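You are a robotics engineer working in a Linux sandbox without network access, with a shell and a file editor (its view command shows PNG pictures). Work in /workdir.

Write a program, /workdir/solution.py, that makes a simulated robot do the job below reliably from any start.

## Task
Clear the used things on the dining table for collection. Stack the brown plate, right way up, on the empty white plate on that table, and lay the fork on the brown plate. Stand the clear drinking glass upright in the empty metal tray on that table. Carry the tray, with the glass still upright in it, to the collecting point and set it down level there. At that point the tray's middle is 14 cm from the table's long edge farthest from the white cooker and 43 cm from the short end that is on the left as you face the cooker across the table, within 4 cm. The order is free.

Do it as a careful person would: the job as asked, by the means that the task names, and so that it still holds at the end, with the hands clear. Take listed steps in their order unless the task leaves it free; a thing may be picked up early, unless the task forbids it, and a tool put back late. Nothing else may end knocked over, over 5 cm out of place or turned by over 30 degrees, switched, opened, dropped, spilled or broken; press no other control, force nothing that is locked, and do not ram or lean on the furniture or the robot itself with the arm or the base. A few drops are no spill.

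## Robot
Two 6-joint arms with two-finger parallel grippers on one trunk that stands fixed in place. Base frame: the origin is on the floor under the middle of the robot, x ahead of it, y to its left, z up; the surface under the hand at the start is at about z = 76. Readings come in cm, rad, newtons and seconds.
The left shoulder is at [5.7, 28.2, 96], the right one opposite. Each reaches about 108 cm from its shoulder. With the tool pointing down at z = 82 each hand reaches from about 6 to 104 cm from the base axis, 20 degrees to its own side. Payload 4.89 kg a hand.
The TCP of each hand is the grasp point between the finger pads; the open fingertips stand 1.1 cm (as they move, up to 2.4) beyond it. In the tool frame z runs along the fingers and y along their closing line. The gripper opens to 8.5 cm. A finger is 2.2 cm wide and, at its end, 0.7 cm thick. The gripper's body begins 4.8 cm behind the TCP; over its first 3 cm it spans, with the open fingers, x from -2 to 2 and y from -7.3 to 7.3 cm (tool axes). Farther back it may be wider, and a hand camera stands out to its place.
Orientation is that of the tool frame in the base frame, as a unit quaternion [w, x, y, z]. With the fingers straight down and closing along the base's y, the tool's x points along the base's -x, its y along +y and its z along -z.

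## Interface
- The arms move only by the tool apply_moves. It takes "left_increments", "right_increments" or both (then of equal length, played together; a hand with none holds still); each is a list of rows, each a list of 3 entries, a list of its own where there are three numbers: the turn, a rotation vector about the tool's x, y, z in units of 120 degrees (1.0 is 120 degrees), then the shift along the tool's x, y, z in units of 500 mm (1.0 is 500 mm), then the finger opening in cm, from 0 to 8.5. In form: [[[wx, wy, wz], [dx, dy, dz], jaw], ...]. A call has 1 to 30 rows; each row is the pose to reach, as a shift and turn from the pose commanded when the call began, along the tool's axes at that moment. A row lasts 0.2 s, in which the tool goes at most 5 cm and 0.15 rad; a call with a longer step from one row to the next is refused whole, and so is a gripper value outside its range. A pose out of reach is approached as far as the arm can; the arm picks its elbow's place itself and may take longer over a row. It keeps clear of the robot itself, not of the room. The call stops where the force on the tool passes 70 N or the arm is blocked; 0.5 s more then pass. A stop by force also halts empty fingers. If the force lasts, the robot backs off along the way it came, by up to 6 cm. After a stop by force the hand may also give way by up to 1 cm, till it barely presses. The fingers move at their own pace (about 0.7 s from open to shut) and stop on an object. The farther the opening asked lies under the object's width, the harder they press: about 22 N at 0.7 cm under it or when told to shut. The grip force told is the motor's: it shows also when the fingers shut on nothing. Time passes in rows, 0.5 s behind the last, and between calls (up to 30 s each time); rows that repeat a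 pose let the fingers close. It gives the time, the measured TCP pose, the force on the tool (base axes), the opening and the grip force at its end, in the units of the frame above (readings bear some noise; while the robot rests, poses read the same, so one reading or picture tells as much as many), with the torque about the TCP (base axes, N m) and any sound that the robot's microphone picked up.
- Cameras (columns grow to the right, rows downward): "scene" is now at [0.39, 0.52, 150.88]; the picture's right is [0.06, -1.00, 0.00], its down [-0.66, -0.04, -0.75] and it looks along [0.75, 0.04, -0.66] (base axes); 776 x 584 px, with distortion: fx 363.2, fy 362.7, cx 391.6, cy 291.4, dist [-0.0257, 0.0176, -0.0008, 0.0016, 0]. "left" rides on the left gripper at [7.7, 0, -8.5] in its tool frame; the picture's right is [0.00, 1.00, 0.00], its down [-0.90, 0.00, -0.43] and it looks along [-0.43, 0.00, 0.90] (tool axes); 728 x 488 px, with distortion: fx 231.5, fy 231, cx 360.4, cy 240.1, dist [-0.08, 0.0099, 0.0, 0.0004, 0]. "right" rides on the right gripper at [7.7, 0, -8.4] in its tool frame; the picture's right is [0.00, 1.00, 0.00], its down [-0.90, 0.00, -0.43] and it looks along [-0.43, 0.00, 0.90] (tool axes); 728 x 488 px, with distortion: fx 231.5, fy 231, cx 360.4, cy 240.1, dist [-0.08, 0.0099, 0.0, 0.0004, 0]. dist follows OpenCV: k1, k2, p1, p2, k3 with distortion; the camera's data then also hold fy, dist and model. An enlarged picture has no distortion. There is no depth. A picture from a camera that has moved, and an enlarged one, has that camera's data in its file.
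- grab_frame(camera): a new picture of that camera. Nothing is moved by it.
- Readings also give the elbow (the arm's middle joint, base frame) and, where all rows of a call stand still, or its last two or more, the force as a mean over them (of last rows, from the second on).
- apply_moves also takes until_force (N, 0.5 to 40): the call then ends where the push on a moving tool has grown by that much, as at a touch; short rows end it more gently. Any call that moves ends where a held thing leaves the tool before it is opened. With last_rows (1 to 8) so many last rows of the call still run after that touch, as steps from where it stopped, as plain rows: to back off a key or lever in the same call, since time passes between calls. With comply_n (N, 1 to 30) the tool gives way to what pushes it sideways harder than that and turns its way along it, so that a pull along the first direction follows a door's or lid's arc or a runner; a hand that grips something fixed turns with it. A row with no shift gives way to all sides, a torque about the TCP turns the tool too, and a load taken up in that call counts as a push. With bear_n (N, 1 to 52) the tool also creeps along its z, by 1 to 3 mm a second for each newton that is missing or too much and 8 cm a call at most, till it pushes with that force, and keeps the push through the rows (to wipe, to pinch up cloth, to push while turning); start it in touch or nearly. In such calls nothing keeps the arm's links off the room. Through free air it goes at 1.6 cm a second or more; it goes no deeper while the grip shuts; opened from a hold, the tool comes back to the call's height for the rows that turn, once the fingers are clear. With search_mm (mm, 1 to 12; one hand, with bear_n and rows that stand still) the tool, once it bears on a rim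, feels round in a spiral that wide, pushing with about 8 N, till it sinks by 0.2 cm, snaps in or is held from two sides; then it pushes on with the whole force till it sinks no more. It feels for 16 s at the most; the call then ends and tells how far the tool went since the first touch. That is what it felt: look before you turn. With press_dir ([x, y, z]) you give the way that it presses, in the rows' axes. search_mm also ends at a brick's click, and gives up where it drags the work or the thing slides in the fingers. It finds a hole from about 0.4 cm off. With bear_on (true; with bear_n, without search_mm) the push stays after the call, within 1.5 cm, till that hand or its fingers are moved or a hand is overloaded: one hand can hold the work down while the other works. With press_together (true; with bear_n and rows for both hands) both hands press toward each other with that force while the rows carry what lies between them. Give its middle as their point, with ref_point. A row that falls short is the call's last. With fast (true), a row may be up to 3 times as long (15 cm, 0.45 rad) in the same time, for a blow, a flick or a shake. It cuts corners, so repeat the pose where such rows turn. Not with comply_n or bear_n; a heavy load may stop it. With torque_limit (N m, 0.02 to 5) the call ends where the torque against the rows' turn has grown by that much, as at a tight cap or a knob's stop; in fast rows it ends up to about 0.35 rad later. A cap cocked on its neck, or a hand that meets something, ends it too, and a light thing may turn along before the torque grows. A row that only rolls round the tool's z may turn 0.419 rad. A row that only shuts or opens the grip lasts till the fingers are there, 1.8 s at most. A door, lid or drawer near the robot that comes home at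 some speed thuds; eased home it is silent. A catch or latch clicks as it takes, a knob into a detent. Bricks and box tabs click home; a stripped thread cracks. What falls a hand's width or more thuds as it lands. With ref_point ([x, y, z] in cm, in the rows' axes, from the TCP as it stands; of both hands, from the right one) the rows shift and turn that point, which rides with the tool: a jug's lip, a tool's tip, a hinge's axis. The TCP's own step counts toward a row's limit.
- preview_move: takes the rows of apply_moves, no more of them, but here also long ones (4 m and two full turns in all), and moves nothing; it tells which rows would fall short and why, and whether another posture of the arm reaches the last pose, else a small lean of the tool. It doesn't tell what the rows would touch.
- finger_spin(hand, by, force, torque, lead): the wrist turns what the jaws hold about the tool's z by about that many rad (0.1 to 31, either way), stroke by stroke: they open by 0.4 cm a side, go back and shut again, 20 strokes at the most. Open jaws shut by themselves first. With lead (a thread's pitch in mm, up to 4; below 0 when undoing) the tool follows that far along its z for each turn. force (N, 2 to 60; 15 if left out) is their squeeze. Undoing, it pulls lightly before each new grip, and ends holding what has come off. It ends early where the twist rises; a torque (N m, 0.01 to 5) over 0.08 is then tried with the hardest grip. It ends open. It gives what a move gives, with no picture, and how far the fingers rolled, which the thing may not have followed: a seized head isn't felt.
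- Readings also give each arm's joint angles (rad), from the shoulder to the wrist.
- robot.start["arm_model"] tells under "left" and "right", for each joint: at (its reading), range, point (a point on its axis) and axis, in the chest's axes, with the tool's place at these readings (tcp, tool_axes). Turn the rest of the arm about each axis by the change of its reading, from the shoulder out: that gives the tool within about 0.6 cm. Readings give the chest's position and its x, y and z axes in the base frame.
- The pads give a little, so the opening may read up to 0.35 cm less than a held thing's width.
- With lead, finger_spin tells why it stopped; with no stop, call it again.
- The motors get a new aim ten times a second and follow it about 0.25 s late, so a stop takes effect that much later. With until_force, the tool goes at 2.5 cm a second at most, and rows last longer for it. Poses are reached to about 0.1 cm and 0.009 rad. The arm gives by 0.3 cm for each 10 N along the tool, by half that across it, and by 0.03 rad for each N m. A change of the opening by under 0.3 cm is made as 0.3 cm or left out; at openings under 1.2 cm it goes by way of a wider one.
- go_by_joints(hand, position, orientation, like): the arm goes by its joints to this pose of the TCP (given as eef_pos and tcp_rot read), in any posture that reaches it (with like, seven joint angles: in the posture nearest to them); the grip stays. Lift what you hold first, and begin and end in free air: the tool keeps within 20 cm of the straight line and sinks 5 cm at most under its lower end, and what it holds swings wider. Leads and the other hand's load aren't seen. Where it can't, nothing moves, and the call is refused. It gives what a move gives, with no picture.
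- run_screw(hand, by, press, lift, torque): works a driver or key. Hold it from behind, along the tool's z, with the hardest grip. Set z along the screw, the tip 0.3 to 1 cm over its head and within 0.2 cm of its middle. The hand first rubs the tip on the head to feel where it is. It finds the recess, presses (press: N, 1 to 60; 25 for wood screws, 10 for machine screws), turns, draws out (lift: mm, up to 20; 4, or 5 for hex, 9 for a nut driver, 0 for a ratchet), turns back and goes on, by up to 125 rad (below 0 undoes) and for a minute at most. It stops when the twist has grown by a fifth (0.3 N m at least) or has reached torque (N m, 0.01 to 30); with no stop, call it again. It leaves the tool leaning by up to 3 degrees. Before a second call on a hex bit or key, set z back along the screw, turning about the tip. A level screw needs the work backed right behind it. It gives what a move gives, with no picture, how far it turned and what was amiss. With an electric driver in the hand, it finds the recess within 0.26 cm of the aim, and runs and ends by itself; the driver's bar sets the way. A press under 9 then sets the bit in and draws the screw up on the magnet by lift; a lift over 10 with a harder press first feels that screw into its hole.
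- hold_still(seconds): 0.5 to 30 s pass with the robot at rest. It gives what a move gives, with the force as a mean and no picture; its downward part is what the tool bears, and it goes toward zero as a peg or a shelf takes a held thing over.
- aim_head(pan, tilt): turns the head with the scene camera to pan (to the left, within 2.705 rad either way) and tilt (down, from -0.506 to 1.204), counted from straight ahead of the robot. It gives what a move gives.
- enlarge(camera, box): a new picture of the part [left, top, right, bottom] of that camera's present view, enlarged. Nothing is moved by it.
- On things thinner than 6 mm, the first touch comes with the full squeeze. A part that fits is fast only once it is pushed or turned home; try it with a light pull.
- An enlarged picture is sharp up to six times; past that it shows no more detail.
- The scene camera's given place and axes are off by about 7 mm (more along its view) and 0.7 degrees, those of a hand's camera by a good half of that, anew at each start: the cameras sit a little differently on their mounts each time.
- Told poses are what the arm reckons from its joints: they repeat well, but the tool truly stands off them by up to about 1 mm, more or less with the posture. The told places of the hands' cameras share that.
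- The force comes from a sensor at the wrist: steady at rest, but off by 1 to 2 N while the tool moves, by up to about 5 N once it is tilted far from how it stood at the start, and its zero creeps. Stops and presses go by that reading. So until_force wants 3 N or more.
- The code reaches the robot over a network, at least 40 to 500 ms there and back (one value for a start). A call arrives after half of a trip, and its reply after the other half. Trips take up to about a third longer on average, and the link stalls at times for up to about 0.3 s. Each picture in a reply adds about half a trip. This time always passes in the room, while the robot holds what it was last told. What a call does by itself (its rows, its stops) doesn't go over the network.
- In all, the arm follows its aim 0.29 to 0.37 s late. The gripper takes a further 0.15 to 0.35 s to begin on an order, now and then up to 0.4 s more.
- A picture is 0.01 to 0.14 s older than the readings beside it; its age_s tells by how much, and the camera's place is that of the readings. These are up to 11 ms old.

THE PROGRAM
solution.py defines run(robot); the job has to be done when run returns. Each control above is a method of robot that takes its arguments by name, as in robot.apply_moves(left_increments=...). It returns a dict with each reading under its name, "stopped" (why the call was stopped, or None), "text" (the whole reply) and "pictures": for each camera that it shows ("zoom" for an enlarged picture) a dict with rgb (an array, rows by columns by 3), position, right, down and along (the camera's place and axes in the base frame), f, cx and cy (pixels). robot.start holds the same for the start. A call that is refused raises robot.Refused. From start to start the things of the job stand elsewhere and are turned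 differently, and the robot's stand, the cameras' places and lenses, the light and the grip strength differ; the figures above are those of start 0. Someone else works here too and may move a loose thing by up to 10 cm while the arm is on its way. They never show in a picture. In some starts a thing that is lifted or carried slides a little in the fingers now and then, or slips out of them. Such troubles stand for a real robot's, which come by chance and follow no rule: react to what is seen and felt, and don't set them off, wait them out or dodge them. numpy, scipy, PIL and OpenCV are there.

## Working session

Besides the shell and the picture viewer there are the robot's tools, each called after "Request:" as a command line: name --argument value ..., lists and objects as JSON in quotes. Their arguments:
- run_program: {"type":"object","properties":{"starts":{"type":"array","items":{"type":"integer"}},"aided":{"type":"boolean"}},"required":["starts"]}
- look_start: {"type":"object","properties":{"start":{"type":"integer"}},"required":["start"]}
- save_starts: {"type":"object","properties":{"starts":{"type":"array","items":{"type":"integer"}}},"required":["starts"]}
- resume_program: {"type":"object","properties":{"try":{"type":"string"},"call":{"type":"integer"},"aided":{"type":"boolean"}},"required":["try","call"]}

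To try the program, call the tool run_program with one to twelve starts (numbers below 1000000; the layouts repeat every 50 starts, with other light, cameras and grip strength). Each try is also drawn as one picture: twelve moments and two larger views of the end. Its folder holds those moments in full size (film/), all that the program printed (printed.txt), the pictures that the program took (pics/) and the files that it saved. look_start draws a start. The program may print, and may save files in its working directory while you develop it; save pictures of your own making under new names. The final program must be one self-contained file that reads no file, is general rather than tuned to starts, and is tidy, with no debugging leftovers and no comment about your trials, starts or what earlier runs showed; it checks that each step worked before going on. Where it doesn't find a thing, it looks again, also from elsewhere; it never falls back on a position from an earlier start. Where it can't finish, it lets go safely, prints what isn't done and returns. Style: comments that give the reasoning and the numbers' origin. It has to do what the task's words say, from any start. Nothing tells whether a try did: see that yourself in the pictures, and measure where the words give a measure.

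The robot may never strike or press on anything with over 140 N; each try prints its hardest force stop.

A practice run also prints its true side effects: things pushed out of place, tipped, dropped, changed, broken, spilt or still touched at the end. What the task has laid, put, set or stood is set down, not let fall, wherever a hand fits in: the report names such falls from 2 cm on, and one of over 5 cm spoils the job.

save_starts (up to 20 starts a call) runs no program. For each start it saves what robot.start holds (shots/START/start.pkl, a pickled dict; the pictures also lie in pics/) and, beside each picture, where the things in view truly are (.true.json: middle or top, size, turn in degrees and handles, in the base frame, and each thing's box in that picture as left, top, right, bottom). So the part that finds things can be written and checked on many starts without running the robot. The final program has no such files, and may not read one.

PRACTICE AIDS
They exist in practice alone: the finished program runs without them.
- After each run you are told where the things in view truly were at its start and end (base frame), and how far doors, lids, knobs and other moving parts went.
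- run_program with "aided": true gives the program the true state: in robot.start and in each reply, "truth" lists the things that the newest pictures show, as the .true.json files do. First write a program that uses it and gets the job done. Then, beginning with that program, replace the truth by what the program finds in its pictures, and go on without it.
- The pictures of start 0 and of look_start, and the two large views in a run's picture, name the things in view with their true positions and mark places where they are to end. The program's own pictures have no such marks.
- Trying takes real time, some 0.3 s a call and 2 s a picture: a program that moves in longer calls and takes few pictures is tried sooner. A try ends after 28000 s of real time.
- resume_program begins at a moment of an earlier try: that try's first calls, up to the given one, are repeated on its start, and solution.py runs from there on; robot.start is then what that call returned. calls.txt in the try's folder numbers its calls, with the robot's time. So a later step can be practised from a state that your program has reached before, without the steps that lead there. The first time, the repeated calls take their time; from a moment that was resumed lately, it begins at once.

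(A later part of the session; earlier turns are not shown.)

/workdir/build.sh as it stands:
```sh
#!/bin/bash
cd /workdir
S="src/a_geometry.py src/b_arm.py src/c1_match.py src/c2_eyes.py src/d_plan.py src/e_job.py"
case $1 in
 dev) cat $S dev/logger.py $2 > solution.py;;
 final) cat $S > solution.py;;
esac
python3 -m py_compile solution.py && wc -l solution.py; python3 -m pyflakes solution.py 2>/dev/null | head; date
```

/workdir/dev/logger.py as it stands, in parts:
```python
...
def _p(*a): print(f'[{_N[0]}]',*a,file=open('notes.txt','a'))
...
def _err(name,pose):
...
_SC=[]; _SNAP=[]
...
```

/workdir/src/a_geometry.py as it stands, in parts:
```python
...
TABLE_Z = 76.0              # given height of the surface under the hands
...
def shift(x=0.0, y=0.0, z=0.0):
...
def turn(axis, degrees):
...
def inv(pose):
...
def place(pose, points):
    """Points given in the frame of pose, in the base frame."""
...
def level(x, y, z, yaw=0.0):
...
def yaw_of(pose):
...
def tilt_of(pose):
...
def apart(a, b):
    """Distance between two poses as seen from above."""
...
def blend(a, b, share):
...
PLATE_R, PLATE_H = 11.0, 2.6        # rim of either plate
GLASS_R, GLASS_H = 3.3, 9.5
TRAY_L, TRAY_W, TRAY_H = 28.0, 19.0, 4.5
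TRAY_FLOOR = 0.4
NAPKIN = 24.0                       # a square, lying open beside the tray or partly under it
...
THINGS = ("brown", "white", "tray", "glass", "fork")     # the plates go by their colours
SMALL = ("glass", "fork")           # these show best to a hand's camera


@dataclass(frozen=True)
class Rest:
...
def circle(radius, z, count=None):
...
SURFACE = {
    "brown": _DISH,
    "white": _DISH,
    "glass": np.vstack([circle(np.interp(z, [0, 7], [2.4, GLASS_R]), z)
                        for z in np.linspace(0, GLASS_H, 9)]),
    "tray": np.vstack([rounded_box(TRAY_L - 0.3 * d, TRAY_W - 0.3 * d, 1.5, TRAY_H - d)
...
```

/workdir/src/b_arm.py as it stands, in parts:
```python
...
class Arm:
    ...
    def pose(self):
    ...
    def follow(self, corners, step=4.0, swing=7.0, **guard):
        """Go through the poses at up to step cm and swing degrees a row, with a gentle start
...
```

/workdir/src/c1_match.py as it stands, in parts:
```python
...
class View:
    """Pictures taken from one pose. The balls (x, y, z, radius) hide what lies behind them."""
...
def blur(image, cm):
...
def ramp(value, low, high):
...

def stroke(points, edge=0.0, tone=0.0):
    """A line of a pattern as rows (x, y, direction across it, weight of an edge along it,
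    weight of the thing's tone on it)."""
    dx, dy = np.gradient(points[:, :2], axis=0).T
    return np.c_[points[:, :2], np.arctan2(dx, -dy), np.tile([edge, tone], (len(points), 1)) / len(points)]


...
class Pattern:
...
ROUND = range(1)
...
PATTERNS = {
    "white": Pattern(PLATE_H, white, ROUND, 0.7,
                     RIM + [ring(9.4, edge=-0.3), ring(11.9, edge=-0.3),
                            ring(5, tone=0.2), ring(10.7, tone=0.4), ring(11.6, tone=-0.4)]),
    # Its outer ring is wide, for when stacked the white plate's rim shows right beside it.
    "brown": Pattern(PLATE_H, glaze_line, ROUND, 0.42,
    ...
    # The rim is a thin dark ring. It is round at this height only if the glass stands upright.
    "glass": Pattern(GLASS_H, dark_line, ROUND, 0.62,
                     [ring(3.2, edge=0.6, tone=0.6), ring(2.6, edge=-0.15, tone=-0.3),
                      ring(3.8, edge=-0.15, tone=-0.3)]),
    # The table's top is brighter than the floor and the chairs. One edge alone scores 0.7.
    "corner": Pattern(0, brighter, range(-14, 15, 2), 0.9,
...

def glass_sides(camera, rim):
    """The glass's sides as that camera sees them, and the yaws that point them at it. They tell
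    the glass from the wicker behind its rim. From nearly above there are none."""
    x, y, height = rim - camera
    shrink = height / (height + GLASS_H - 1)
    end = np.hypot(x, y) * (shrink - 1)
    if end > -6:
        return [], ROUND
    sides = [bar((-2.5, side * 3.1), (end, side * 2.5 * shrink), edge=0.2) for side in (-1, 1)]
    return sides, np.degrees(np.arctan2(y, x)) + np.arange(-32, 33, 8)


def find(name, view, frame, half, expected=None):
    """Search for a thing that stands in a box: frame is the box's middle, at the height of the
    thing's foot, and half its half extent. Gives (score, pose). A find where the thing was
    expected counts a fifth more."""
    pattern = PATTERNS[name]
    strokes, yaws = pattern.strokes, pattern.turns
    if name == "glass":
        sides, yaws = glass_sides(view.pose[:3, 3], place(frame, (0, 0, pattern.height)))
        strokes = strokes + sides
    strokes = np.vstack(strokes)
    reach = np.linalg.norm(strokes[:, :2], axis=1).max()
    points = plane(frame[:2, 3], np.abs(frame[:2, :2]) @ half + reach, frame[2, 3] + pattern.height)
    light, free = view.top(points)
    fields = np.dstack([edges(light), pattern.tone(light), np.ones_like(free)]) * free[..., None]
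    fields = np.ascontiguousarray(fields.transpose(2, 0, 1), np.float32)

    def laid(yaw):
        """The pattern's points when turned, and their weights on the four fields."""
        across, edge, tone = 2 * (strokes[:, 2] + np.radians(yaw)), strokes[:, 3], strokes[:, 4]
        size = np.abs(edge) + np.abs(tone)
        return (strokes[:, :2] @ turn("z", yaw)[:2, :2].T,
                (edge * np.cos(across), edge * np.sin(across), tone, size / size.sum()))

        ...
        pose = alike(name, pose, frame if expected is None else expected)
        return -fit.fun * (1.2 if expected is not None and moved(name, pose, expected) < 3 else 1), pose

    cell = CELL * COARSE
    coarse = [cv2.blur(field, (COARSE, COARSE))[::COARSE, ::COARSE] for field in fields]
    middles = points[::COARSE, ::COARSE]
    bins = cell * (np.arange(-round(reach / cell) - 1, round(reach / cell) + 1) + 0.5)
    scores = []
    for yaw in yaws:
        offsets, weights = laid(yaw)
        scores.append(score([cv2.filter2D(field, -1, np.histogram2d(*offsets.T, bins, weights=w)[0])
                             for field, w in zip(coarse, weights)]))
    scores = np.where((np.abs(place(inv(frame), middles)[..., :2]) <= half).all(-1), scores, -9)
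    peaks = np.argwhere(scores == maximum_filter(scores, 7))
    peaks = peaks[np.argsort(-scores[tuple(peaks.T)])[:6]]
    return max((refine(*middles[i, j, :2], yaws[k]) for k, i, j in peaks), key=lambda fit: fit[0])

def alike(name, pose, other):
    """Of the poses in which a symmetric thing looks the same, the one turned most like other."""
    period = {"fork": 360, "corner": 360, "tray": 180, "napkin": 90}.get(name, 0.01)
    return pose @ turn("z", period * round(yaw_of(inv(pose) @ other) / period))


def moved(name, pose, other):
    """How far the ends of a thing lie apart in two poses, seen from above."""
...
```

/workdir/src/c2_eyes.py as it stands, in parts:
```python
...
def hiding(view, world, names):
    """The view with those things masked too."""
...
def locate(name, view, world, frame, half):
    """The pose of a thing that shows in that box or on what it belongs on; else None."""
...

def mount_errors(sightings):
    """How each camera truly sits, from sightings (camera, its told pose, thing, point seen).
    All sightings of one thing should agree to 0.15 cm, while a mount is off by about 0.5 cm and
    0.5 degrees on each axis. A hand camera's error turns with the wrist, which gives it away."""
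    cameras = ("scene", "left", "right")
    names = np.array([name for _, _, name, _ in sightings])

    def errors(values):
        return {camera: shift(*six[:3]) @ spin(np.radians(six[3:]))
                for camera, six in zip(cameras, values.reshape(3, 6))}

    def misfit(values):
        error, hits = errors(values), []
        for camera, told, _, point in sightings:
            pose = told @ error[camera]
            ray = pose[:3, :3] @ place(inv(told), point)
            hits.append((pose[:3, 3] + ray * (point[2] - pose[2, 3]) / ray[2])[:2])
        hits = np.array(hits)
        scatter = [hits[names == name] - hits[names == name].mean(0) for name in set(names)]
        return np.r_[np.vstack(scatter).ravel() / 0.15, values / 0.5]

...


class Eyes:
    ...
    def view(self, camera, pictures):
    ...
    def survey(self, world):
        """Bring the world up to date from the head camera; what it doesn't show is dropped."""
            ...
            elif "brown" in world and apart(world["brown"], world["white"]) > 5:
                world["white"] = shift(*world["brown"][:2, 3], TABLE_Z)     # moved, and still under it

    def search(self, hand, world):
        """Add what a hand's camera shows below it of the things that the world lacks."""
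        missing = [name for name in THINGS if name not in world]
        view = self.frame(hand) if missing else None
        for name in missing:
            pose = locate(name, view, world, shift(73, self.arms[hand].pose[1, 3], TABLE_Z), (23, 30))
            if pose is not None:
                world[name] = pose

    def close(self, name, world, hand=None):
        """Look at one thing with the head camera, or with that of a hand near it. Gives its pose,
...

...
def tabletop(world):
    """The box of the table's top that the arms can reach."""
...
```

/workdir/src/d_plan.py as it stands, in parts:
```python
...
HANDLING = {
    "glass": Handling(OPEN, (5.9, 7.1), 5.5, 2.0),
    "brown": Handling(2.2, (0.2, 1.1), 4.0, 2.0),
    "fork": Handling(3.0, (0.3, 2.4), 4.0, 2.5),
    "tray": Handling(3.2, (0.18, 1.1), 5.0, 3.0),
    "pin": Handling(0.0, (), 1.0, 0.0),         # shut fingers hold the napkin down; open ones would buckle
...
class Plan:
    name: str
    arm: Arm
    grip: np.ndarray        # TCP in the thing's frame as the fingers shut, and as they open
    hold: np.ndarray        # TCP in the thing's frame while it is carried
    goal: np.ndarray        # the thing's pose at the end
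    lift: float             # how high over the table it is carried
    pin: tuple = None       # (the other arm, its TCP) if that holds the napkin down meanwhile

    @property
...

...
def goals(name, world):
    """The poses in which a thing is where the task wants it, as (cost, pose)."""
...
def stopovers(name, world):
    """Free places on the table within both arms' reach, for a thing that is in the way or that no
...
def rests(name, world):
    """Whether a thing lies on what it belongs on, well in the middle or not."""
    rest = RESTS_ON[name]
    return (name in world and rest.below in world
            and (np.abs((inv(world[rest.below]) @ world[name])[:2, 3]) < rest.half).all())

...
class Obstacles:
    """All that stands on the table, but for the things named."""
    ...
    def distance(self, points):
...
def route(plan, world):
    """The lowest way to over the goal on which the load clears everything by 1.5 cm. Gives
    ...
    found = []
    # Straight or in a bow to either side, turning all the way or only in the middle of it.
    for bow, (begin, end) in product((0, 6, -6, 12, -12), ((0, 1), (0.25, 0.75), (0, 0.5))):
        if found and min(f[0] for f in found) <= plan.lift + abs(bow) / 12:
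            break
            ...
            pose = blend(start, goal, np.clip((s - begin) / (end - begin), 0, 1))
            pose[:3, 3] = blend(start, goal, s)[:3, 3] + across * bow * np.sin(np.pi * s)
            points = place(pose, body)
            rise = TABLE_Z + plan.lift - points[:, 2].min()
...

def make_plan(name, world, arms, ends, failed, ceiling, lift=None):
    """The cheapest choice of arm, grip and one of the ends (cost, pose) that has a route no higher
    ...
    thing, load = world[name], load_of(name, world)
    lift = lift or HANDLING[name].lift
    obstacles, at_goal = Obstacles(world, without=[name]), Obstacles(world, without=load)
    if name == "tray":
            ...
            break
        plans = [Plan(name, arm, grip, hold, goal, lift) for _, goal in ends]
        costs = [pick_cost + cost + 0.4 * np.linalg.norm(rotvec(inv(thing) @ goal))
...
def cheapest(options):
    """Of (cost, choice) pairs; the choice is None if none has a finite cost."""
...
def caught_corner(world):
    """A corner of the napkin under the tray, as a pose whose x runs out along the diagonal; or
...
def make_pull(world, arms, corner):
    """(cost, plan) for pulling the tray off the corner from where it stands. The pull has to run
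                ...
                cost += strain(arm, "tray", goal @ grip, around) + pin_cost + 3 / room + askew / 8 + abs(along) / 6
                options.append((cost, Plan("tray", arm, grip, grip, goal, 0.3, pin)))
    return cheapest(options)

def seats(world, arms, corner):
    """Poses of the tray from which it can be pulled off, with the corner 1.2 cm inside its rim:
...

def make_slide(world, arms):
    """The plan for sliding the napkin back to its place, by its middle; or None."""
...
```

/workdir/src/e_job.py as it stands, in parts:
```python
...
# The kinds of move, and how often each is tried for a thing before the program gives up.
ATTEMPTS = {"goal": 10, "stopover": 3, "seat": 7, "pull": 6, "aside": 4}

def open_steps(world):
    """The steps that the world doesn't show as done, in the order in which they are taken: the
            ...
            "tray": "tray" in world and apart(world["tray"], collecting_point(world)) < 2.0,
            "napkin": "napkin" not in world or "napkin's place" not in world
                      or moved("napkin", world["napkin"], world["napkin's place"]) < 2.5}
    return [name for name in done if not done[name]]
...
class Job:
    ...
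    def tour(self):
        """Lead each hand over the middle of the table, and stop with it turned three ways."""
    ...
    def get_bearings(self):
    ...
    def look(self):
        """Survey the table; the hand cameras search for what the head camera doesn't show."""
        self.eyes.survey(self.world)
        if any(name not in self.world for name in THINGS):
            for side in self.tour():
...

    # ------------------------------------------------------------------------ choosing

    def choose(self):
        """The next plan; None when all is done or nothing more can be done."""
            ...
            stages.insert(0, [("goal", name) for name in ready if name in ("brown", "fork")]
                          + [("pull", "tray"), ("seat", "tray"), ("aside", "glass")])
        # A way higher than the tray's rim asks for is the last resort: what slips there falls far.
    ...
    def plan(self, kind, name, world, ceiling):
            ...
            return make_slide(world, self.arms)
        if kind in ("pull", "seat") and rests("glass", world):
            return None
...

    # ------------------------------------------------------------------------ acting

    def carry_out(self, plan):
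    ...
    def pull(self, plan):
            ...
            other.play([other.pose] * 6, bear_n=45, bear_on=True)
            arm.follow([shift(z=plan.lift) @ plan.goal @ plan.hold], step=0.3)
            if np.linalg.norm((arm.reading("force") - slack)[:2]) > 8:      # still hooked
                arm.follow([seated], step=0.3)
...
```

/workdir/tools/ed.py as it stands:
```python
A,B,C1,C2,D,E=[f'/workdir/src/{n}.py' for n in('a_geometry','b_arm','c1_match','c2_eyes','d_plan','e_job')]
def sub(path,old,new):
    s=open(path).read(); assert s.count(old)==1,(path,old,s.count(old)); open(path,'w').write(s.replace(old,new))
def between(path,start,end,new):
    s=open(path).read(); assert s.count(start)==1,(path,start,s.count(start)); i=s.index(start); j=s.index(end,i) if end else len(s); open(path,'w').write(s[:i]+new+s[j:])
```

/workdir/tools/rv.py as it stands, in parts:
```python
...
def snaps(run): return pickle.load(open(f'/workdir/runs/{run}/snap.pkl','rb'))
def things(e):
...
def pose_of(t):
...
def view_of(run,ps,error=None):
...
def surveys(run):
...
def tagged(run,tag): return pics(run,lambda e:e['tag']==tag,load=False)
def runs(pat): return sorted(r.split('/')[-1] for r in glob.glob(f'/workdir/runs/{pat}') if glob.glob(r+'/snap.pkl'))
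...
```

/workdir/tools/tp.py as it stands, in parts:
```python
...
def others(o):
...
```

View /workdir/view/a.png

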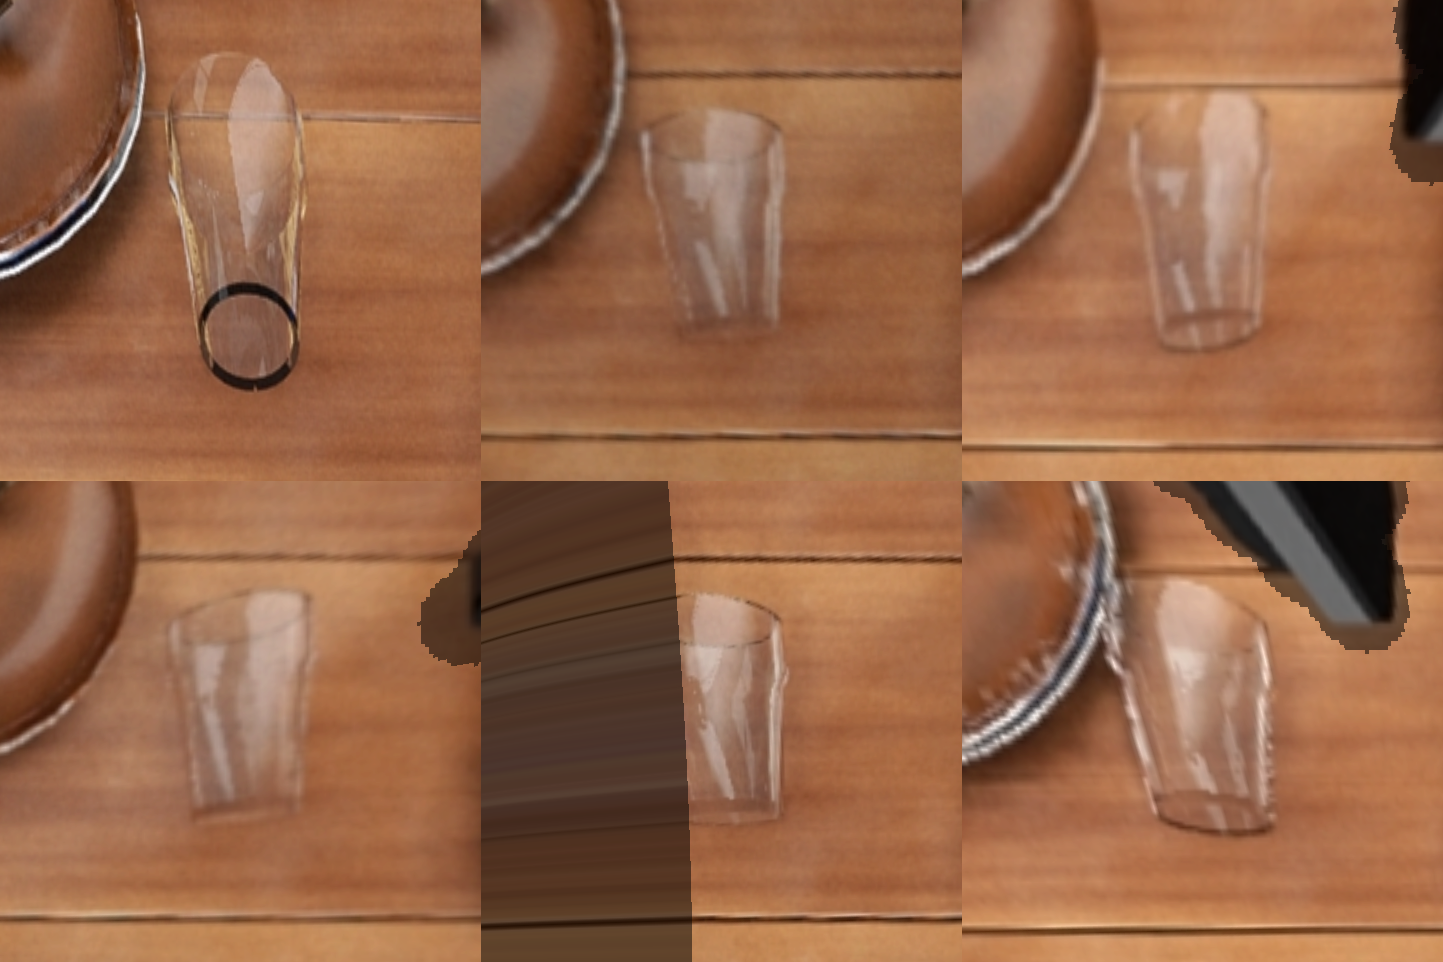

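```bash
cd /workdir && cp -r src /tmp/src_036 && python3 - <<'E'
import sys; sys.path.insert(0,'tools')
from ed import *
sub(D,'''    pin: tuple = None       # (the other arm, its TCP) if that holds the napkin down meanwhile
''','''    hook: np.ndarray = None     # the napkin's corner, if that stays under the thing meanwhile
    pin: tuple = None           # (the other arm, its TCP) if that holds the napkin down meanwhile
''')
sub(D,'''    grip: np.ndarray        # TCP in the thing's frame as the fingers shut, and as they open
    hold: np.ndarray        # TCP in the thing's frame while it is carried
    goal: np.ndarray        # the thing's pose at the end
    lift: float             # how high over the table it is carried
''','''    grip: np.ndarray            # TCP in the thing's frame as the fingers shut, and as they open
    hold: np.ndarray            # TCP in the thing's frame while it is carried
    goal: np.ndarray            # the thing's pose at the end
    lift: float                 # how high over the table it is carried
''')
sub(D,'''    # Straight or in a bow to either side, turning all the way or only in the middle of it.
    for bow, (begin, end) in product((0, 6, -6, 12, -12), ((0, 1), (0.25, 0.75), (0, 0.5))):
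''','''    # Straight or in a bow to either side, turning all the way or only on a part of it. A hooked
    # tray turns about the hook, early if it can; else its walls and floor would drag that aside.
    bows, turning = (0, 6, -6, 12, -12), ((0, 1), (0.25, 0.75), (0, 0.5))
    if plan.hook is not None:
        bows, turning = (0,), ((0, 0.4), (0, 1), (0.5, 1))
    for bow, (begin, end) in product(bows, turning):
''')
sub(D,'''            pose[:3, 3] = blend(start, goal, s)[:3, 3] + across * bow * np.sin(np.pi * s)
''','''            if plan.hook is None:
                pose[:3, 3] = blend(start, goal, s)[:3, 3] + across * bow * np.sin(np.pi * s)
            else:
                under = blend(inv(start) @ plan.hook, inv(goal) @ plan.hook, s)[:3, 3]
                pose[:3, 3] = plan.hook[:3, 3] - pose[:3, :3] @ under
''')
sub(D,'''def make_plan(name, world, arms, ends, failed, ceiling, lift=None):''','''def make_plan(name, world, arms, ends, failed, ceiling, hook=None):''')
sub(D,'''    lift = lift or HANDLING[name].lift
''','''    lift = HANDLING[name].lift if hook is None else 1.2     # the hook is to stay on the table
''')
sub(D,'''Plan(name, arm, grip, hold, goal, lift) for''','''Plan(name, arm, grip, hold, goal, lift, hook) for''')
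sub(D,'''Plan("tray", arm, grip, grip, goal, 0.3, pin)''','''Plan("tray", arm, grip, grip, goal, 0.3, pin=pin)''')
between(D,'def seats(','def make_slide(','''def trailing(way):
    """The poses of the tray in which the origin of way lies 1.2 cm inside the rim on its side of -x."""
    return ([way @ level(TRAY_W / 2 - 1.2, along, 0, 90) for along in (0, 3, -3, 6, -6)]
            + [way @ level(TRAY_L / 2 - 1.2, along, 0, 0) for along in (0, 2, -2)])


def seats(world, arms, corner):
    """The ten best poses of the tray from which it can be pulled off: (cost, pose). They keep
    a margin to make_pull's limits, as the corner may shift on the way."""
    found = [(make_pull({**world, "tray": pose}, arms, corner)[0], pose)
             for askew in np.linspace(-26, 26, 9) for pose in trailing(corner @ turn("z", askew))]
    return [seat for seat in sorted(found, key=lambda seat: seat[0])[:10] if np.isfinite(seat[0])]


def tows(corner):
    """For a corner that is too far out for a pull: the poses in which the tray has towed it
    8 cm towards the middle of the table, where both arms reach."""
    x, y, z = corner[:3, 3]
    way = level(x, y, z, np.degrees(np.arctan2(-y, 66 - x))) @ shift(8)
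    return [(apart(pose, way) / 3, pose) for pose in trailing(way)]


''')
sub(E,'''"pull": 6, "aside": 4}''','''"pull": 6, "aside": 4, "tow": 2}''')
sub(E,'''("seat", "tray"), ("aside", "glass")])''','''("seat", "tray"), ("aside", "glass"), ("tow", "tray")])''')
between(E,'''        if kind in ("pull", "seat") and rests''','''    # ------------------------------------------------------------------------ acting''','''        if kind in ("pull", "seat", "tow"):
            corner = caught_corner(world)
            if rests("glass", world):
                return None
            if kind == "pull":
                return make_pull(world, self.arms, corner)[1]
            ends = seats(world, self.arms, corner) if kind == "seat" else tows(corner)
            ends += [(cost, pose @ turn("z", 180)) for cost, pose in ends]
            return make_plan(name, world, self.arms, ends, self.failed, ceiling, hook=corner)
        if kind == "aside":     # only if the tray could be freed but for this thing
            rest = {other: pose for other, pose in world.items() if other != name}
            if name not in world or not any(self.plan(step, "tray", rest, ceiling) for step in ("pull", "seat")):
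                return None
        ends = goals(name, world) if kind == "goal" else stopovers(name, world)
        return make_plan(name, world, self.arms, ends, self.failed, ceiling)

''')
sub(E,'''            arm.follow([shift(z=plan.lift) @ plan.goal @ plan.hold], step=0.3)
''','''            # A pull that unloads the outer pad passes for a lost grip; the opening tells better.
            for _ in range(3):
                if arm.follow([shift(z=plan.lift) @ plan.goal @ plan.hold], step=0.3) or not arm.holding:
                    break
''')
sub(E,'''            "napkin": "napkin" not in world or "napkin's place" not in world
                      or moved("napkin", world["napkin"], world["napkin's place"]) < 2.5}''','''            "napkin": "napkin's place" not in world
                      or "napkin" in world and moved("napkin", world["napkin"], world["napkin's place"]) < 2.5}''')
E
cat > tools/seatsim.py <<'E'
import sys,re; sys.path.insert(0,'/workdir/tools')
from rv import *
from multiprocessing import Pool
def one(a):
    run,s=a
    r=type('R',(),{})(); r.start=pickle.load(open(f"/workdir/shots/{int(run.split('start')[1])%50}/start.pkl",'rb'))
    j=Job(r); j.world=dict(s['world']); t=time.time(); p=j.choose(); k=list(j.attempts)
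    out=f"{run} {s['n']} {k} {p and p.arm.side} {time.time()-t:.0f}s"
    if p and p.hook is not None:
        w=route(p,j.world)[1]; c=p.hook
        o0,o1=[(inv(q)@c)[:3,3] for q in(j.world['tray'],p.goal)]
        floor=sum((place(b@inv(a),c[:3,3])-c[:3,3]) for a,b in zip(w,w[1:]))
        out+=f" h{max(q[2,3] for q in w)-76:.1f} turn {yaw_of(inv(j.world['tray'])@p.goal):.0f} o {np.round(o0[:2])}->{np.round(o1[:2])} floor(diag frame) {np.round((c[:3,:3].T@floor)[:2])} corner {np.round(c[:2,3])} {yaw_of(c):.0f}"
    return out
jobs=[];seen=set()
for run in runs('03[3-9]*'):
    for s in snaps(run):
        w=s['world']
        if caught_corner(w) is not None and not {'brown','fork'}&set(open_steps(w)) and 'glass' in w and not rests('glass',w):
            key=(int(run.split('start')[1])%50,*np.round(w['tray'][:2,3]/3),*np.round(w['glass'][:2,3]/3))
            if key not in seen: seen.add(key); jobs.append((run,s))
with Pool(4) as P:
    for o in P.imap(one,jobs): print(o,flush=True)
E
nproc; python3 tools/seatsim.py
```

```text
2
034_start201 70 [('aside', 'glass')] left 20s
034_start201 90 [('seat', 'tray')] right 4s h1.2 turn 73 o [ 5. -0.]->[-13.   0.] floor(diag frame) [16.  4.] corner [ 81. -35.] 51
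034_start201 108 [('pull', 'tray')] left 0s
034_start205 70 [('aside', 'glass')] left 23s
034_start205 90 [('seat', 'tray')] right 4s h1.2 turn 71 o [13. -7.]->[-13.   0.] floor(diag frame) [25. -0.] corner [ 76. -40.] 50
034_start205 117 [('pull', 'tray')] left 0s
034_start221 70 [('aside', 'glass')] left 20s
034_start221 90 [('seat', 'tray')] right 4s h1.2 turn 66 o [ 1. -7.]->[-13.  -2.] floor(diag frame) [13. -3.] corner [ 77. -35.] 51
034_start221 108 [('pull', 'tray')] left 0s
034_start226 97 [('aside', 'glass')] left 14s
034_start226 115 [('aside', 'glass')] left 13s
034_start226 135 [('seat', 'tray')] right 4s h1.2 turn 17 o [ 4. -7.]->[ 3. -8.] floor(diag frame) [ 1. -1.] corner [ 81. -28.] 51
034_start226 153 [('pull', 'tray')] left 0s
034_start227 79 [('pull', 'tray')] left 0s
034_start228 70 [('aside', 'glass')] right 16s
034_start228 90 [('seat', 'tray')] right 3s h1.2 turn 69 o [-1. -7.]->[-13.   0.] floor(diag frame) [12. -4.] corner [ 81. -40.] 50
034_start228 108 [('pull', 'tray')] left 0s
035_start230 132 [('aside', 'glass')] right 14s
035_start230 142 [('aside', 'glass')] right 15s
035_start230 162 [('seat', 'tray')] right 4s h1.2 turn 90 o [-3. -1.]->[-13.   0.] floor(diag frame) [9. 1.] corner [ 78. -28.] 50
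035_start230 180 [('pull', 'tray')] left 0s
035_start233 88 [('tow', 'tray')] right 5s h1.2 turn 60 o [ 3. -8.]->[ -0. -16.] floor(diag frame) [6. 6.] corner [ 85. -36.] 42
035_start233 108 [('tow', 'tray')] right 5s h1.2 turn 60 o [ 3. -8.]->[  0. -16.] floor(diag frame) [6. 6.] corner [ 85. -36.] 42
035_start233 159 [('tow', 'tray')] right 5s h1.2 turn 60 o [ 4. -8.]->[  0. -16.] floor(diag frame) [7. 6.] corner [ 85. -36.] 42
035_start234 70 [('aside', 'glass')] left 21s
035_start234 90 [('seat', 'tray')] right 4s h1.2 turn 83 o [12. -1.]->[-13.   0.] floor(diag frame) [23.  5.] corner [ 82. -35.] 51
035_start234 108 [('pull', 'tray')] left 0s
035_start234 133 [('seat', 'tray')] right 3s h1.2 turn 2 o [-8. -3.]->[-13.  -2.] floor(diag frame) [5. 1.] corner [ 85. -31.] 49
035_start234 169 [('pull', 'tray')] left 0s
035_start235 121 [('pull', 'tray')] left 0s
036_start211 70 [('seat', 'tray')] right 4s h1.2 turn -4 o [11. -6.]->[ 3. -8.] floor(diag frame) [ 6. -6.] corner [ 75. -35.] 50
036_start211 88 [('pull', 'tray')] left 0s
036_start230 70 [('seat', 'tray')] right 4s h1.2 turn -25 o [7. 1.]->[-0. -8.] floor(diag frame) [10. -5.] corner [ 76. -30.] 51
036_start230 88 [('pull', 'tray')] left 0s
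036_start233 73 [('seat', 'tray')] right 3s h1.2 turn 60 o [12.  2.]->[ 0. -8.] floor(diag frame) [13. -8.] corner [ 81. -35.] 51
036_start233 129 [('seat', 'tray')] right 4s h1.2 turn 3 o [ 7. -8.]->[13.  0.] floor(diag frame) [4. 9.] corner [ 76. -22.] 62
036_start233 147 [('seat', 'tray')] left 3s h1.2 turn -89 o [ 5. -7.]->[6. 8.] floor(diag frame) [14.  2.] corner [ 73. -12.] 69
036_start233 165 [('seat', 'tray')] right 3s h1.2 turn 16 o [ 7. 10.]->[-0. -8.] floor(diag frame) [ 13. -15.] corner [ 71. -13.] -69
036_start242 70 [('seat', 'tray')] right 3s h1.2 turn -34 o [13. -6.]->[ 0. -8.] floor(diag frame) [  3. -13.] corner [ 71. -35.] 50
036_start242 88 [('pull', 'tray')] left 0s
036_start243 70 [('aside', 'glass')] right 14s
036_start243 90 [('seat', 'tray')] right 4s h1.2 turn 57 o [ 8. -5.]->[-13.   0.] floor(diag frame) [20.  1.] corner [ 81. -40.] 51
036_start243 108 [('pull', 'tray')] left 0s
036_start245 92 [('aside', 'glass')] left 11s
036_start245 112 [('pull', 'tray')] left 0s
036_start247 127 [('seat', 'tray')] right 4s h1.2 turn 95 o [14. -5.]->[-13.   0.] floor(diag frame) [25.  1.] corner [ 76. -30.] 50
036_start247 145 [('pull', 'tray')] left 0s
036_start249 78 [('aside', 'glass')] right 10s
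036_start249 96 [('pull', 'tray')] left 0s
036_start283 88 [('seat', 'tray')] right 3s h1.2 turn 3 o [ 4. -8.]->[ 3. -8.] floor(diag frame) [ 1. -1.] corner [ 82. -35.] 49
036_start283 108 [('pull', 'tray')] left 0s
036_start283 151 [('pull', 'tray')] left 0s
036_start283 194 [('pull', 'tray')] left 0s
```

```bash
cd /workdir && python3 - <<'E'
import sys; sys.path.insert(0,'tools')
from ed import *
sub(A,'''GLASS_R, GLASS_H = 3.3, 9.5
''','''GLASS_R, GLASS_H = 3.3, 9.5
GLASS_WALL = (0, 7), (2.4, GLASS_R)     # heights and radii of its taper; above that it is straight
''')
sub(A,'''SMALL = ("glass", "fork")           # these show best to a hand's camera
''','''SMALL = ("glass", "fork")           # these show best to a hand's camera
# A glass that has fallen over, in a level frame under its middle with x towards its rim.
FALLEN = shift(-GLASS_H / 2, 0, 2.4) @ turn("y", 83)
''')
sub(A,'''    "glass": np.vstack([circle(np.interp(z, [0, 7], [2.4, GLASS_R]), z)
                        for z in np.linspace(0, GLASS_H, 9)]),''','''    "glass": np.vstack([circle(np.interp(z, *GLASS_WALL), z) for z in np.linspace(0, GLASS_H, 9)]),''')
sub(C1,'''def stroke(points''','''def haze(light):
    """Glass adds a little white to what lies behind it, which shows most in the blue."""
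    return ramp(light[..., 2] - blur(light[..., 2], 4.0), -0.15, 0.25)


def stroke(points''')
sub(C1,'''    # The table's top is brighter''','''    # Its strokes depend on the side from which it is seen.
    "fallen": Pattern(GLASS_R, haze, range(0, 360, 8), 0.6, []),
    # The table's top is brighter''')
sub(C1,'''def find(name''','''def fallen_glass(ray):
    """The sides and the two ends of a glass that lies, as seen along that ray."""
    def seen(points):
        points = place(FALLEN, points)
        return points - ray * (points[:, 2:] - GLASS_R) / ray[2]

    across = np.cross(ray @ FALLEN[:3, :3], [0, 0, 1])
    across /= np.linalg.norm(across)
    z = np.linspace(0, GLASS_H, 40)[:, None]
    sides = [stroke(seen(z * [0, 0, 1] + sign * (np.interp(z, *GLASS_WALL) + grown) * across), edge, tone)
             for sign in (-1, 1) for grown, edge, tone in ((-1.5, 0, 0.15), (-0.15, 0.4, 0.15), (0.8, -0.3, -0.3))]
    return sides + [stroke(seen(circle(np.interp(z, *GLASS_WALL), z, 60)), 0.25) for z in (0, GLASS_H)]


def find(name''')
sub(C1,'''    pattern = PATTERNS[name]
    strokes, yaws = pattern.strokes, pattern.turns
    if name == "glass":
        sides, yaws = glass_sides(view.pose[:3, 3], place(frame, (0, 0, pattern.height)))
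        strokes = strokes + sides
    strokes = np.vstack(strokes)
    reach = np.linalg.norm(strokes[:, :2], axis=1).max()
''','''    pattern = PATTERNS[name]
    ray = place(frame, (0, 0, pattern.height)) - view.pose[:3, 3]
    sides, yaws = glass_sides(ray) if name == "glass" else ([], pattern.turns)

    def drawn(yaw):
        seen = fallen_glass(ray @ turn("z", yaw)[:3, :3]) if name == "fallen" else sides
        return np.vstack(pattern.strokes + seen)

    reach = max(np.linalg.norm(drawn(yaw)[:, :2], axis=1).max() for yaw in yaws)
''')
sub(C1,'''        across, edge, tone = 2 *''','''        strokes = drawn(yaw)
        across, edge, tone = 2 *''')
sub(C1,'''def glass_sides(camera, rim):
    """The glass's sides as that camera sees them, and''','''def glass_sides(ray):
    """The glass's sides as seen along the ray to its rim, and''')
sub(C1,'''    x, y, height = rim - camera
''','''    x, y, height = ray
''')
sub(C1,'''{"fork": 360, "corner": 360, "tray": 180, "napkin": 90}.get(name, 0.01)''','''{"fork": 360, "fallen": 360, "corner": 360, "tray": 180, "napkin": 90}.get(name, 0.01)''')
E
grep -n "def glass_sides" -A12 src/c1_match.py
python3 - <<'E'
import sys,re; sys.path.insert(0,'/workdir/tools')
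from rv import *
run='036_start245'
V=[view_of(run,surveys(run)[-1])]+[view_of(run,[p]) for p in tagged(run,'search:left')+tagged(run,'search:right')]
for v in V:
    t=time.time(); s,p=find('fallen',v,shift(80,8,76),(11,11)); print('%.2f'%s,np.round(p[:2,3],1),round(yaw_of(p)),'%.1fs'%(time.time()-t),np.round(v.pose[:3,3]))
v=V[0]
for x in(62,84):
    print([ '%.2f'%find('fallen',v,shift(x,y,76),(11,11))[0] for y in range(-44,45,22)])
E
```

```text
203:def glass_sides(ray):
204-    """The glass's sides as seen along the ray to its rim, and the yaws that point them at it. They tell
205-    the glass from the wicker behind its rim. From nearly above there are none."""
206-    x, y, height = ray
207-    shrink = height / (height + GLASS_H - 1)
208-    end = np.hypot(x, y) * (shrink - 1)
209-    if end > -6:
210-        return [], ROUND
211-    sides = [bar((-2.5, side * 3.1), (end, side * 2.5 * shrink), edge=0.2) for side in (-1, 1)]
212-    return sides, np.degrees(np.arctan2(y, x)) + np.arange(-32, 33, 8)
213-
214-
215-def fallen_glass(ray):
1.04 [82.8  9.9] 2 0.6s [  0.  -0. 150.]
0.65 [82.7  9.7] 5 0.5s [ 69.   5. 115.]
0.64 [82.6  9.7] 8 0.5s [ 62.  16. 115.]
0.50 [69.5 14.9] 99 0.5s [ 69.  23. 115.]
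0.86 [82.7 10. ] 178 0.5s [ 69.  -4. 116.]
0.81 [82.6 10.1] 1 0.5s [ 61. -16. 116.]
0.63 [81.2  7.5] -96 0.5s [ 69. -24. 116.]
['0.85', '0.55', '0.52', '0.50', '0.66']
['0.74', '0.72', '1.03', '0.59', '0.69']
```

```bash
cd /workdir && cat > /tmp/ev.py <<'E'
import sys,re; sys.path.insert(0,'/workdir/tools')
import rv
from rv import *
from multiprocessing import Pool
g0=rv.glass_sides
def one(run):
    out=[]
    for sv in surveys(run)[:1]+surveys(run)[-1:]:
        T={}
        for p in sv: T.update(things(p['e']))
        if 'glass' not in T or T['glass']['tilt']>5: continue
        v=view_of(run,sv); t=pose_of(T['glass']); row=[]
        for fix in(0,1):
            rv.glass_sides=(lambda r:g0(r*[1,1,-1])) if fix else g0
            s,p=find('glass',v,shift(*t[:3,3]),(2,2))
            vv=View(v.pictures,v.pose,np.vstack([v.balls,[[*t[:2,3],85,4.5]]]))
            o,_=find('glass',vv,*tabletop(snaps(run)[0]['world']))
            row+=[s,o,apart(p,t)]
        out.append(row+[t[2,3]>76.2])
    return out
with Pool(2) as P: R=np.array([r for o in P.map(one,runs('03[3-6]*')) for r in o])
for tray in(0,1):
    r=R[R[:,6]==tray]; print('in tray',tray,len(r))
    for k in(0,3): print('  true min %.2f p10 %.2f  other max %.2f p90 %.2f  least margin %.2f err max %.2f'%(r[:,k].min(),np.percentile(r[:,k],10),r[:,k+1].max(),np.percentile(r[:,k+1],90),(r[:,k]-r[:,k+1]).min(),r[:,k+2].max()))
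E
python3 /tmp/ev.py
```

```text
in tray 0 43
  true min 0.58 p10 0.68  other max 0.32 p90 0.30  least margin 0.29 err max 0.56
  true min 0.87 p10 0.94  other max 0.53 p90 0.49  least margin 0.40 err max 0.56
in tray 1 42
  true min 0.95 p10 1.10  other max 0.32 p90 0.30  least margin 0.67 err max 0.65
  true min 1.23 p10 1.38  other max 0.59 p90 0.47  least margin 0.81 err max 0.64
```

```bash
cd /workdir && python3 - <<'E'
import sys; sys.path.insert(0,'tools')
from ed import *
between(C1,'def glass_sides(','def fallen_glass(','')
sub(C1,'''    sides, yaws = glass_sides(ray) if name == "glass" else ([], pattern.turns)

    def drawn(yaw):
        seen = fallen_glass(ray @ turn("z", yaw)[:3, :3]) if name == "fallen" else sides
        return np.vstack(pattern.strokes + seen)

    reach = max(np.linalg.norm(drawn(yaw)[:, :2], axis=1).max() for yaw in yaws)
''','''
    def drawn(yaw):
        return np.vstack(pattern.strokes or fallen_glass(ray @ turn("z", yaw)[:3, :3]))

    reach = max(np.linalg.norm(drawn(yaw)[:, :2], axis=1).max() for yaw in pattern.turns)
''')
sub(C1,'for yaw in yaws:','for yaw in pattern.turns:')
sub(C1,'yaws[k]','pattern.turns[k]')
sub(C1,'Pattern(GLASS_H, dark_line, ROUND, 0.62,','Pattern(GLASS_H, dark_line, ROUND, 0.5,')
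E
cat runs/03[3-6]*/notes.txt | grep -v calibrate | grep -o "gl[0-9.-]*[0-9]" | cut -c3- | python3 -c "
import sys,numpy as np
v=np.array([float(x) for x in sys.stdin]); print(np.histogram(v,np.arange(-.1,1.6,.1))[0])"; grep -h "SEARCH\|glassNone" runs/036_start245/notes.txt | sed 's/.*| //'
```

```text
[  0  45 141  81   0   2   4  11  21  32  46  44  67  89 273   2]
br0.82 br0.94 wh0.29 tr1.22 gl0.26 gl0.19 fo0.69 fo1.02 na0.60
gl0.23 gl0.22
gl0.25 gl0.18
gl0.22 gl0.15
gl0.21 gl0.19
gl0.20 gl0.14
gl0.25 gl0.22
```

```bash
cd /workdir && python3 - <<'E'
import sys; sys.path.insert(0,'tools')
from ed import *
sub(C1,'Pattern(GLASS_H, dark_line, ROUND, 0.5,','Pattern(GLASS_H, dark_line, ROUND, 0.45,')
sub(C2,'''def mount_errors(''','''def locate_fallen(views, world):
    """The pose of the glass if it lies on its side; else None. It shows but faintly, so what the
    first view suggests, piece by piece of the table, has to be borne out by the others."""
    frame, half = tabletop(world)
    first, *others = [hiding(view, world, ["brown", "white"]) for view in views]
    hints = [find("fallen", first, frame @ shift(i * half[0] / 3, j * half[1] / 6), np.divide(half, (3, 6)))
             for i, j in product((-2, 0, 2), range(-5, 6, 2))]
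    found = []
    for score, pose in sorted(hints, key=lambda fit: -fit[0])[:5]:
        near = sorted(others, key=lambda view: apart(view.pose, pose))[:3]
        fits = [(score, pose)] + [find("fallen", view, pose, (1.5, 1.5)) for view in near]
        found.append((-np.mean([fit[0] for fit in fits]), pose @ FALLEN))
    score, pose = cheapest(found)
    return pose if -score > PATTERNS["fallen"].least else None


def mount_errors(''')
sub(C2,'''     # moved, and still under it
''','''     # moved, and still under it
        return view
''')
between(C2,'''    def search(self''','''    def close(self''','''    def search(self, hand, world):
        """Add what a hand's camera shows below it of the things that the world lacks."""
        view = self.frame(hand)
        for name in [name for name in THINGS if name not in world]:
            pose = locate(name, view, world, shift(73, self.arms[hand].pose[1, 3], TABLE_Z), (23, 30))
            if pose is not None:
                world[name] = pose
        return view

''')
between(E,'''        self.eyes.survey(self.world)
''','''    # ------------------------------------------------------------------------ choosing''','''        views = [self.eyes.survey(self.world)]
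        if any(name not in self.world for name in THINGS):
            views += [self.eyes.search(side, self.world) for side in self.tour()]
        fallen = None if "glass" in self.world else locate_fallen(views, self.world)
        if fallen is not None:
            self.world["glass"] = fallen

''')
sub(D,'''    return (name in world and rest.below in world
''','''    return (name in world and rest.below in world and tilt_of(world[name]) < 45
''')
E
cat > dev/x_fallen.py <<'E'


_lf=locate_fallen
def locate_fallen(views,world):
    _SC.clear(); t=time.process_time(); r=_lf(views,world)
    _p('FALLEN',None if r is None else _err('glass',r@inv(FALLEN))+f' yaw {yaw_of(r@inv(FALLEN)):.0f}',_TRUTH['glass']['centre'],_TRUTH['glass']['tilt'],f'{time.process_time()-t:.0f}s',' '.join(f'{v:.2f}' for n,v in _SC[18:]))
    return r
def run(robot):
    job=Job(robot); job.get_bearings(); w=job.world
    rng=np.random.default_rng(int(1e4*abs(robot.start['left_eef_pos'][0]+robot.start['right_eef_pos'][1])))
    job.look()
    for trial in range(2):
        taken=Obstacles(w,without=['glass']); plan=None
        for _ in range(60):
            if trial==1 and rng.random()<0.9: f=w['tray']@level(rng.uniform(-4,4),rng.uniform(-2,2),0.4,rng.uniform(0,360))
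            else:
                f=w['corner']@level(rng.uniform(12,40),rng.uniform(-95,-45),0,rng.uniform(0,360))
                if taken.distance(place(f@FALLEN,SURFACE['glass']))<2.5: continue
            plan=make_plan('glass',w,job.arms,[(0,f@FALLEN)],[],12)
            if plan: break
        if not plan: _p('no lay plan'); continue
        _p('LAY',np.round(f[:3,3],1),f'yaw {yaw_of(f):.0f}')
        cg=job.check_goal; job.check_goal=lambda p:None
        job.carry_out(plan); job.check_goal=cg
        for _ in range(4):
            job.look()
            if rests('glass',w) or 'glass' not in w: break
            plan=job.plan('goal','glass',w,7) or job.plan('stopover','glass',w,7) or job.plan('goal','glass',w,30)
            if not plan: break
            job.carry_out(plan)
            _p('TRUE',_TRUTH['glass'])
        job.attempts.clear()
        if 'glass' not in w or tilt_of(w['glass'])>45: break
E
./build.sh dev dev/x_fallen.py
```

```text
1603 solution.py
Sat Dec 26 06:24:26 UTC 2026
```

Request:
run_program --starts '[300,303,306,310]' --aided true

```text
start 300: the program ran to its end; ended at 131 s after 60 calls; force stops 0; side effects: none; picture: runs/037_start300/film.png
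truly, at the start (base frame, cm): plate middle [58.8, 18.2, 77.4], turned -97.0 degrees; plate middle [86.0, 26.0, 77.4], turned -90.0 degrees; fork middle [74.7, -4.5, 76.4], turned 7.0 degrees; glass middle [86.8, 4.5, 80.7], turned -109.0 degrees; baking tin middle [77.6, -23.1, 78.2], turned 4.0 degrees; dinner place top [65.0, 30.0, 76.0], turned -90.0 degrees; mug middle [85.8, 42.5, 80.6], turned -60.0 degrees; green napkin middle [65.2, -48.1, 76.1], its own corners [[51.3, -37.4, 76.1], [54.2, -61.2, 76.1], [78.2, -58.5, 76.1], [75.3, -34.8, 76.6]], 100% lying open
truly, at the end (base frame, cm): plate middle [58.8, 18.2, 77.4], turned -97.0 degrees; plate middle [86.0, 26.0, 77.4], turned -90.0 degrees; fork middle [74.7, -4.5, 76.4], turned 7.0 degrees; glass middle [77.6, -23.4, 81.1], turned -110.0 degrees; baking tin middle [77.6, -23.1, 78.2], turned 4.0 degrees; dinner place top [65.0, 30.0, 76.0], turned -90.0 degrees; green napkin middle [65.2, -48.1, 76.1], its own corners [[51.3, -37.4, 76.1], [54.2, -61.2, 76.1], [78.2, -58.5, 76.1], [75.3, -34.8, 76.6]], 100% lying open; mug middle [85.8, 42.5, 80.6], turned -60.0 degrees

start 303: the program ran to its end; ended at 191 s after 84 calls; force stops 0; side effects: none; picture: runs/037_start303/film.png
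truly, at the start (base frame, cm): plate middle [60.0, 11.0, 77.4], turned -90.0 degrees; plate middle [86.0, 21.0, 77.4], turned -90.0 degrees; fork middle [64.0, -6.1, 76.4], turned -90.0 degrees; glass middle [80.8, -10.5, 80.7], turned 90.0 degrees; baking tin middle [72.9, -29.0, 78.2], turned -166.0 degrees; dinner place top [65.0, 25.0, 76.0], turned -90.0 degrees; green napkin middle [65.2, -53.1, 76.1], its own corners [[51.3, -42.4, 76.1], [54.2, -66.2, 76.1], [78.2, -63.5, 76.1], [75.3, -39.8, 76.6]], 100% lying open; mug middle [85.8, 37.5, 80.6], turned -60.0 degrees
truly, at the end (base frame, cm): plate middle [60.0, 11.0, 77.4], turned -90.0 degrees; plate middle [86.0, 21.0, 77.4], turned -90.0 degrees; fork middle [64.0, -6.1, 76.4], turned -90.0 degrees; glass middle [73.0, -28.9, 81.1], turned 80.0 degrees; baking tin middle [72.9, -29.0, 78.2], turned -166.0 degrees; dinner place top [65.0, 25.0, 76.0], turned -90.0 degrees; green napkin middle [65.2, -53.1, 76.1], its own corners [[51.3, -42.4, 76.1], [54.2, -66.2, 76.1], [78.2, -63.5, 76.1], [75.3, -39.8, 76.6]], 100% lying open; mug middle [85.8, 37.5, 80.6], turned -60.0 degrees

start 306: the program ran to its end; ended at 472 s after 178 calls; force stops 0; side effects: water glass tipped; picture: runs/037_start306/film.png
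truly, at the start (base frame, cm): plate middle [65.0, 16.0, 77.4], turned -90.0 degrees; plate middle [91.0, 26.0, 77.4], turned -90.0 degrees; fork middle [69.0, -1.1, 76.4], turned -90.0 degrees; glass middle [85.8, -3.9, 80.7], turned 108.0 degrees; baking tin middle [69.0, -27.5, 78.3], turned -156.0 degrees; dinner place top [70.0, 30.0, 76.0], turned -90.0 degrees; green napkin middle [70.2, -48.1, 76.1], its own corners [[56.3, -37.5, 76.0], [59.2, -61.2, 76.1], [83.2, -58.5, 76.1], [80.3, -34.8, 76.6]], 100% lying open; mug middle [90.8, 42.5, 80.6], turned -60.0 degrees
truly, at the end (base frame, cm): plate middle [65.0, 16.0, 77.4], turned -90.0 degrees; plate middle [91.0, 26.0, 77.4], turned -90.0 degrees; fork middle [69.0, -1.1, 76.4], turned -90.0 degrees; glass middle [66.0, -27.5, 79.4], turned -123.0 degrees; baking tin middle [69.0, -27.5, 78.3], turned -156.0 degrees; dinner place top [70.0, 30.0, 76.0], turned -90.0 degrees; green napkin middle [70.2, -48.1, 76.1], its own corners [[56.3, -37.4, 76.0], [59.2, -61.2, 76.1], [83.2, -58.5, 76.1], [80.3, -34.8, 76.6]], 100% lying open

start 310: the program ran to its end; ended at 398 s after 151 calls; force stops 0; side effects: water glass tipped; picture: runs/037_start310/film.png
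truly, at the start (base frame, cm): plate middle [53.8, 18.8, 77.4], turned 84.0 degrees; plate middle [81.0, 21.0, 77.4], turned -90.0 degrees; fork middle [56.9, -9.0, 76.4], turned -20.0 degrees; glass middle [76.4, -9.8, 80.7], turned -152.0 degrees; baking tin middle [56.5, -33.1, 78.3], turned -110.0 degrees; dinner place top [60.0, 25.0, 76.0], turned -90.0 degrees; mug middle [80.8, 37.5, 80.6], turned -60.0 degrees; green napkin middle [60.2, -53.1, 76.1], its own corners [[46.3, -42.4, 76.1], [49.2, -66.2, 76.1], [73.2, -63.5, 76.1], [70.3, -39.8, 76.6]], 100% lying open; bowl middle [89.0, -55.0, 79.1], turned -90.0 degrees; milk jug middle [101.1, -35.1, 83.5], turned -120.0 degrees
truly, at the end (base frame, cm): plate middle [53.8, 18.8, 77.4], turned 84.0 degrees; plate middle [81.0, 21.0, 77.4], turned -90.0 degrees; fork middle [56.9, -9.0, 76.4], turned -20.0 degrees; glass middle [58.9, -35.5, 79.5], turned -87.0 degrees; baking tin middle [56.5, -33.1, 78.3], turned -110.0 degrees; dinner place top [60.0, 25.0, 76.0], turned -90.0 degrees; green napkin middle [60.1, -53.1, 76.1], its own corners [[46.3, -42.5, 76.1], [49.2, -66.2, 76.1], [73.2, -63.4, 76.1], [70.2, -39.9, 76.6]], 100% lying open; mug middle [80.8, 37.5, 80.6], turned -60.0 degrees
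```

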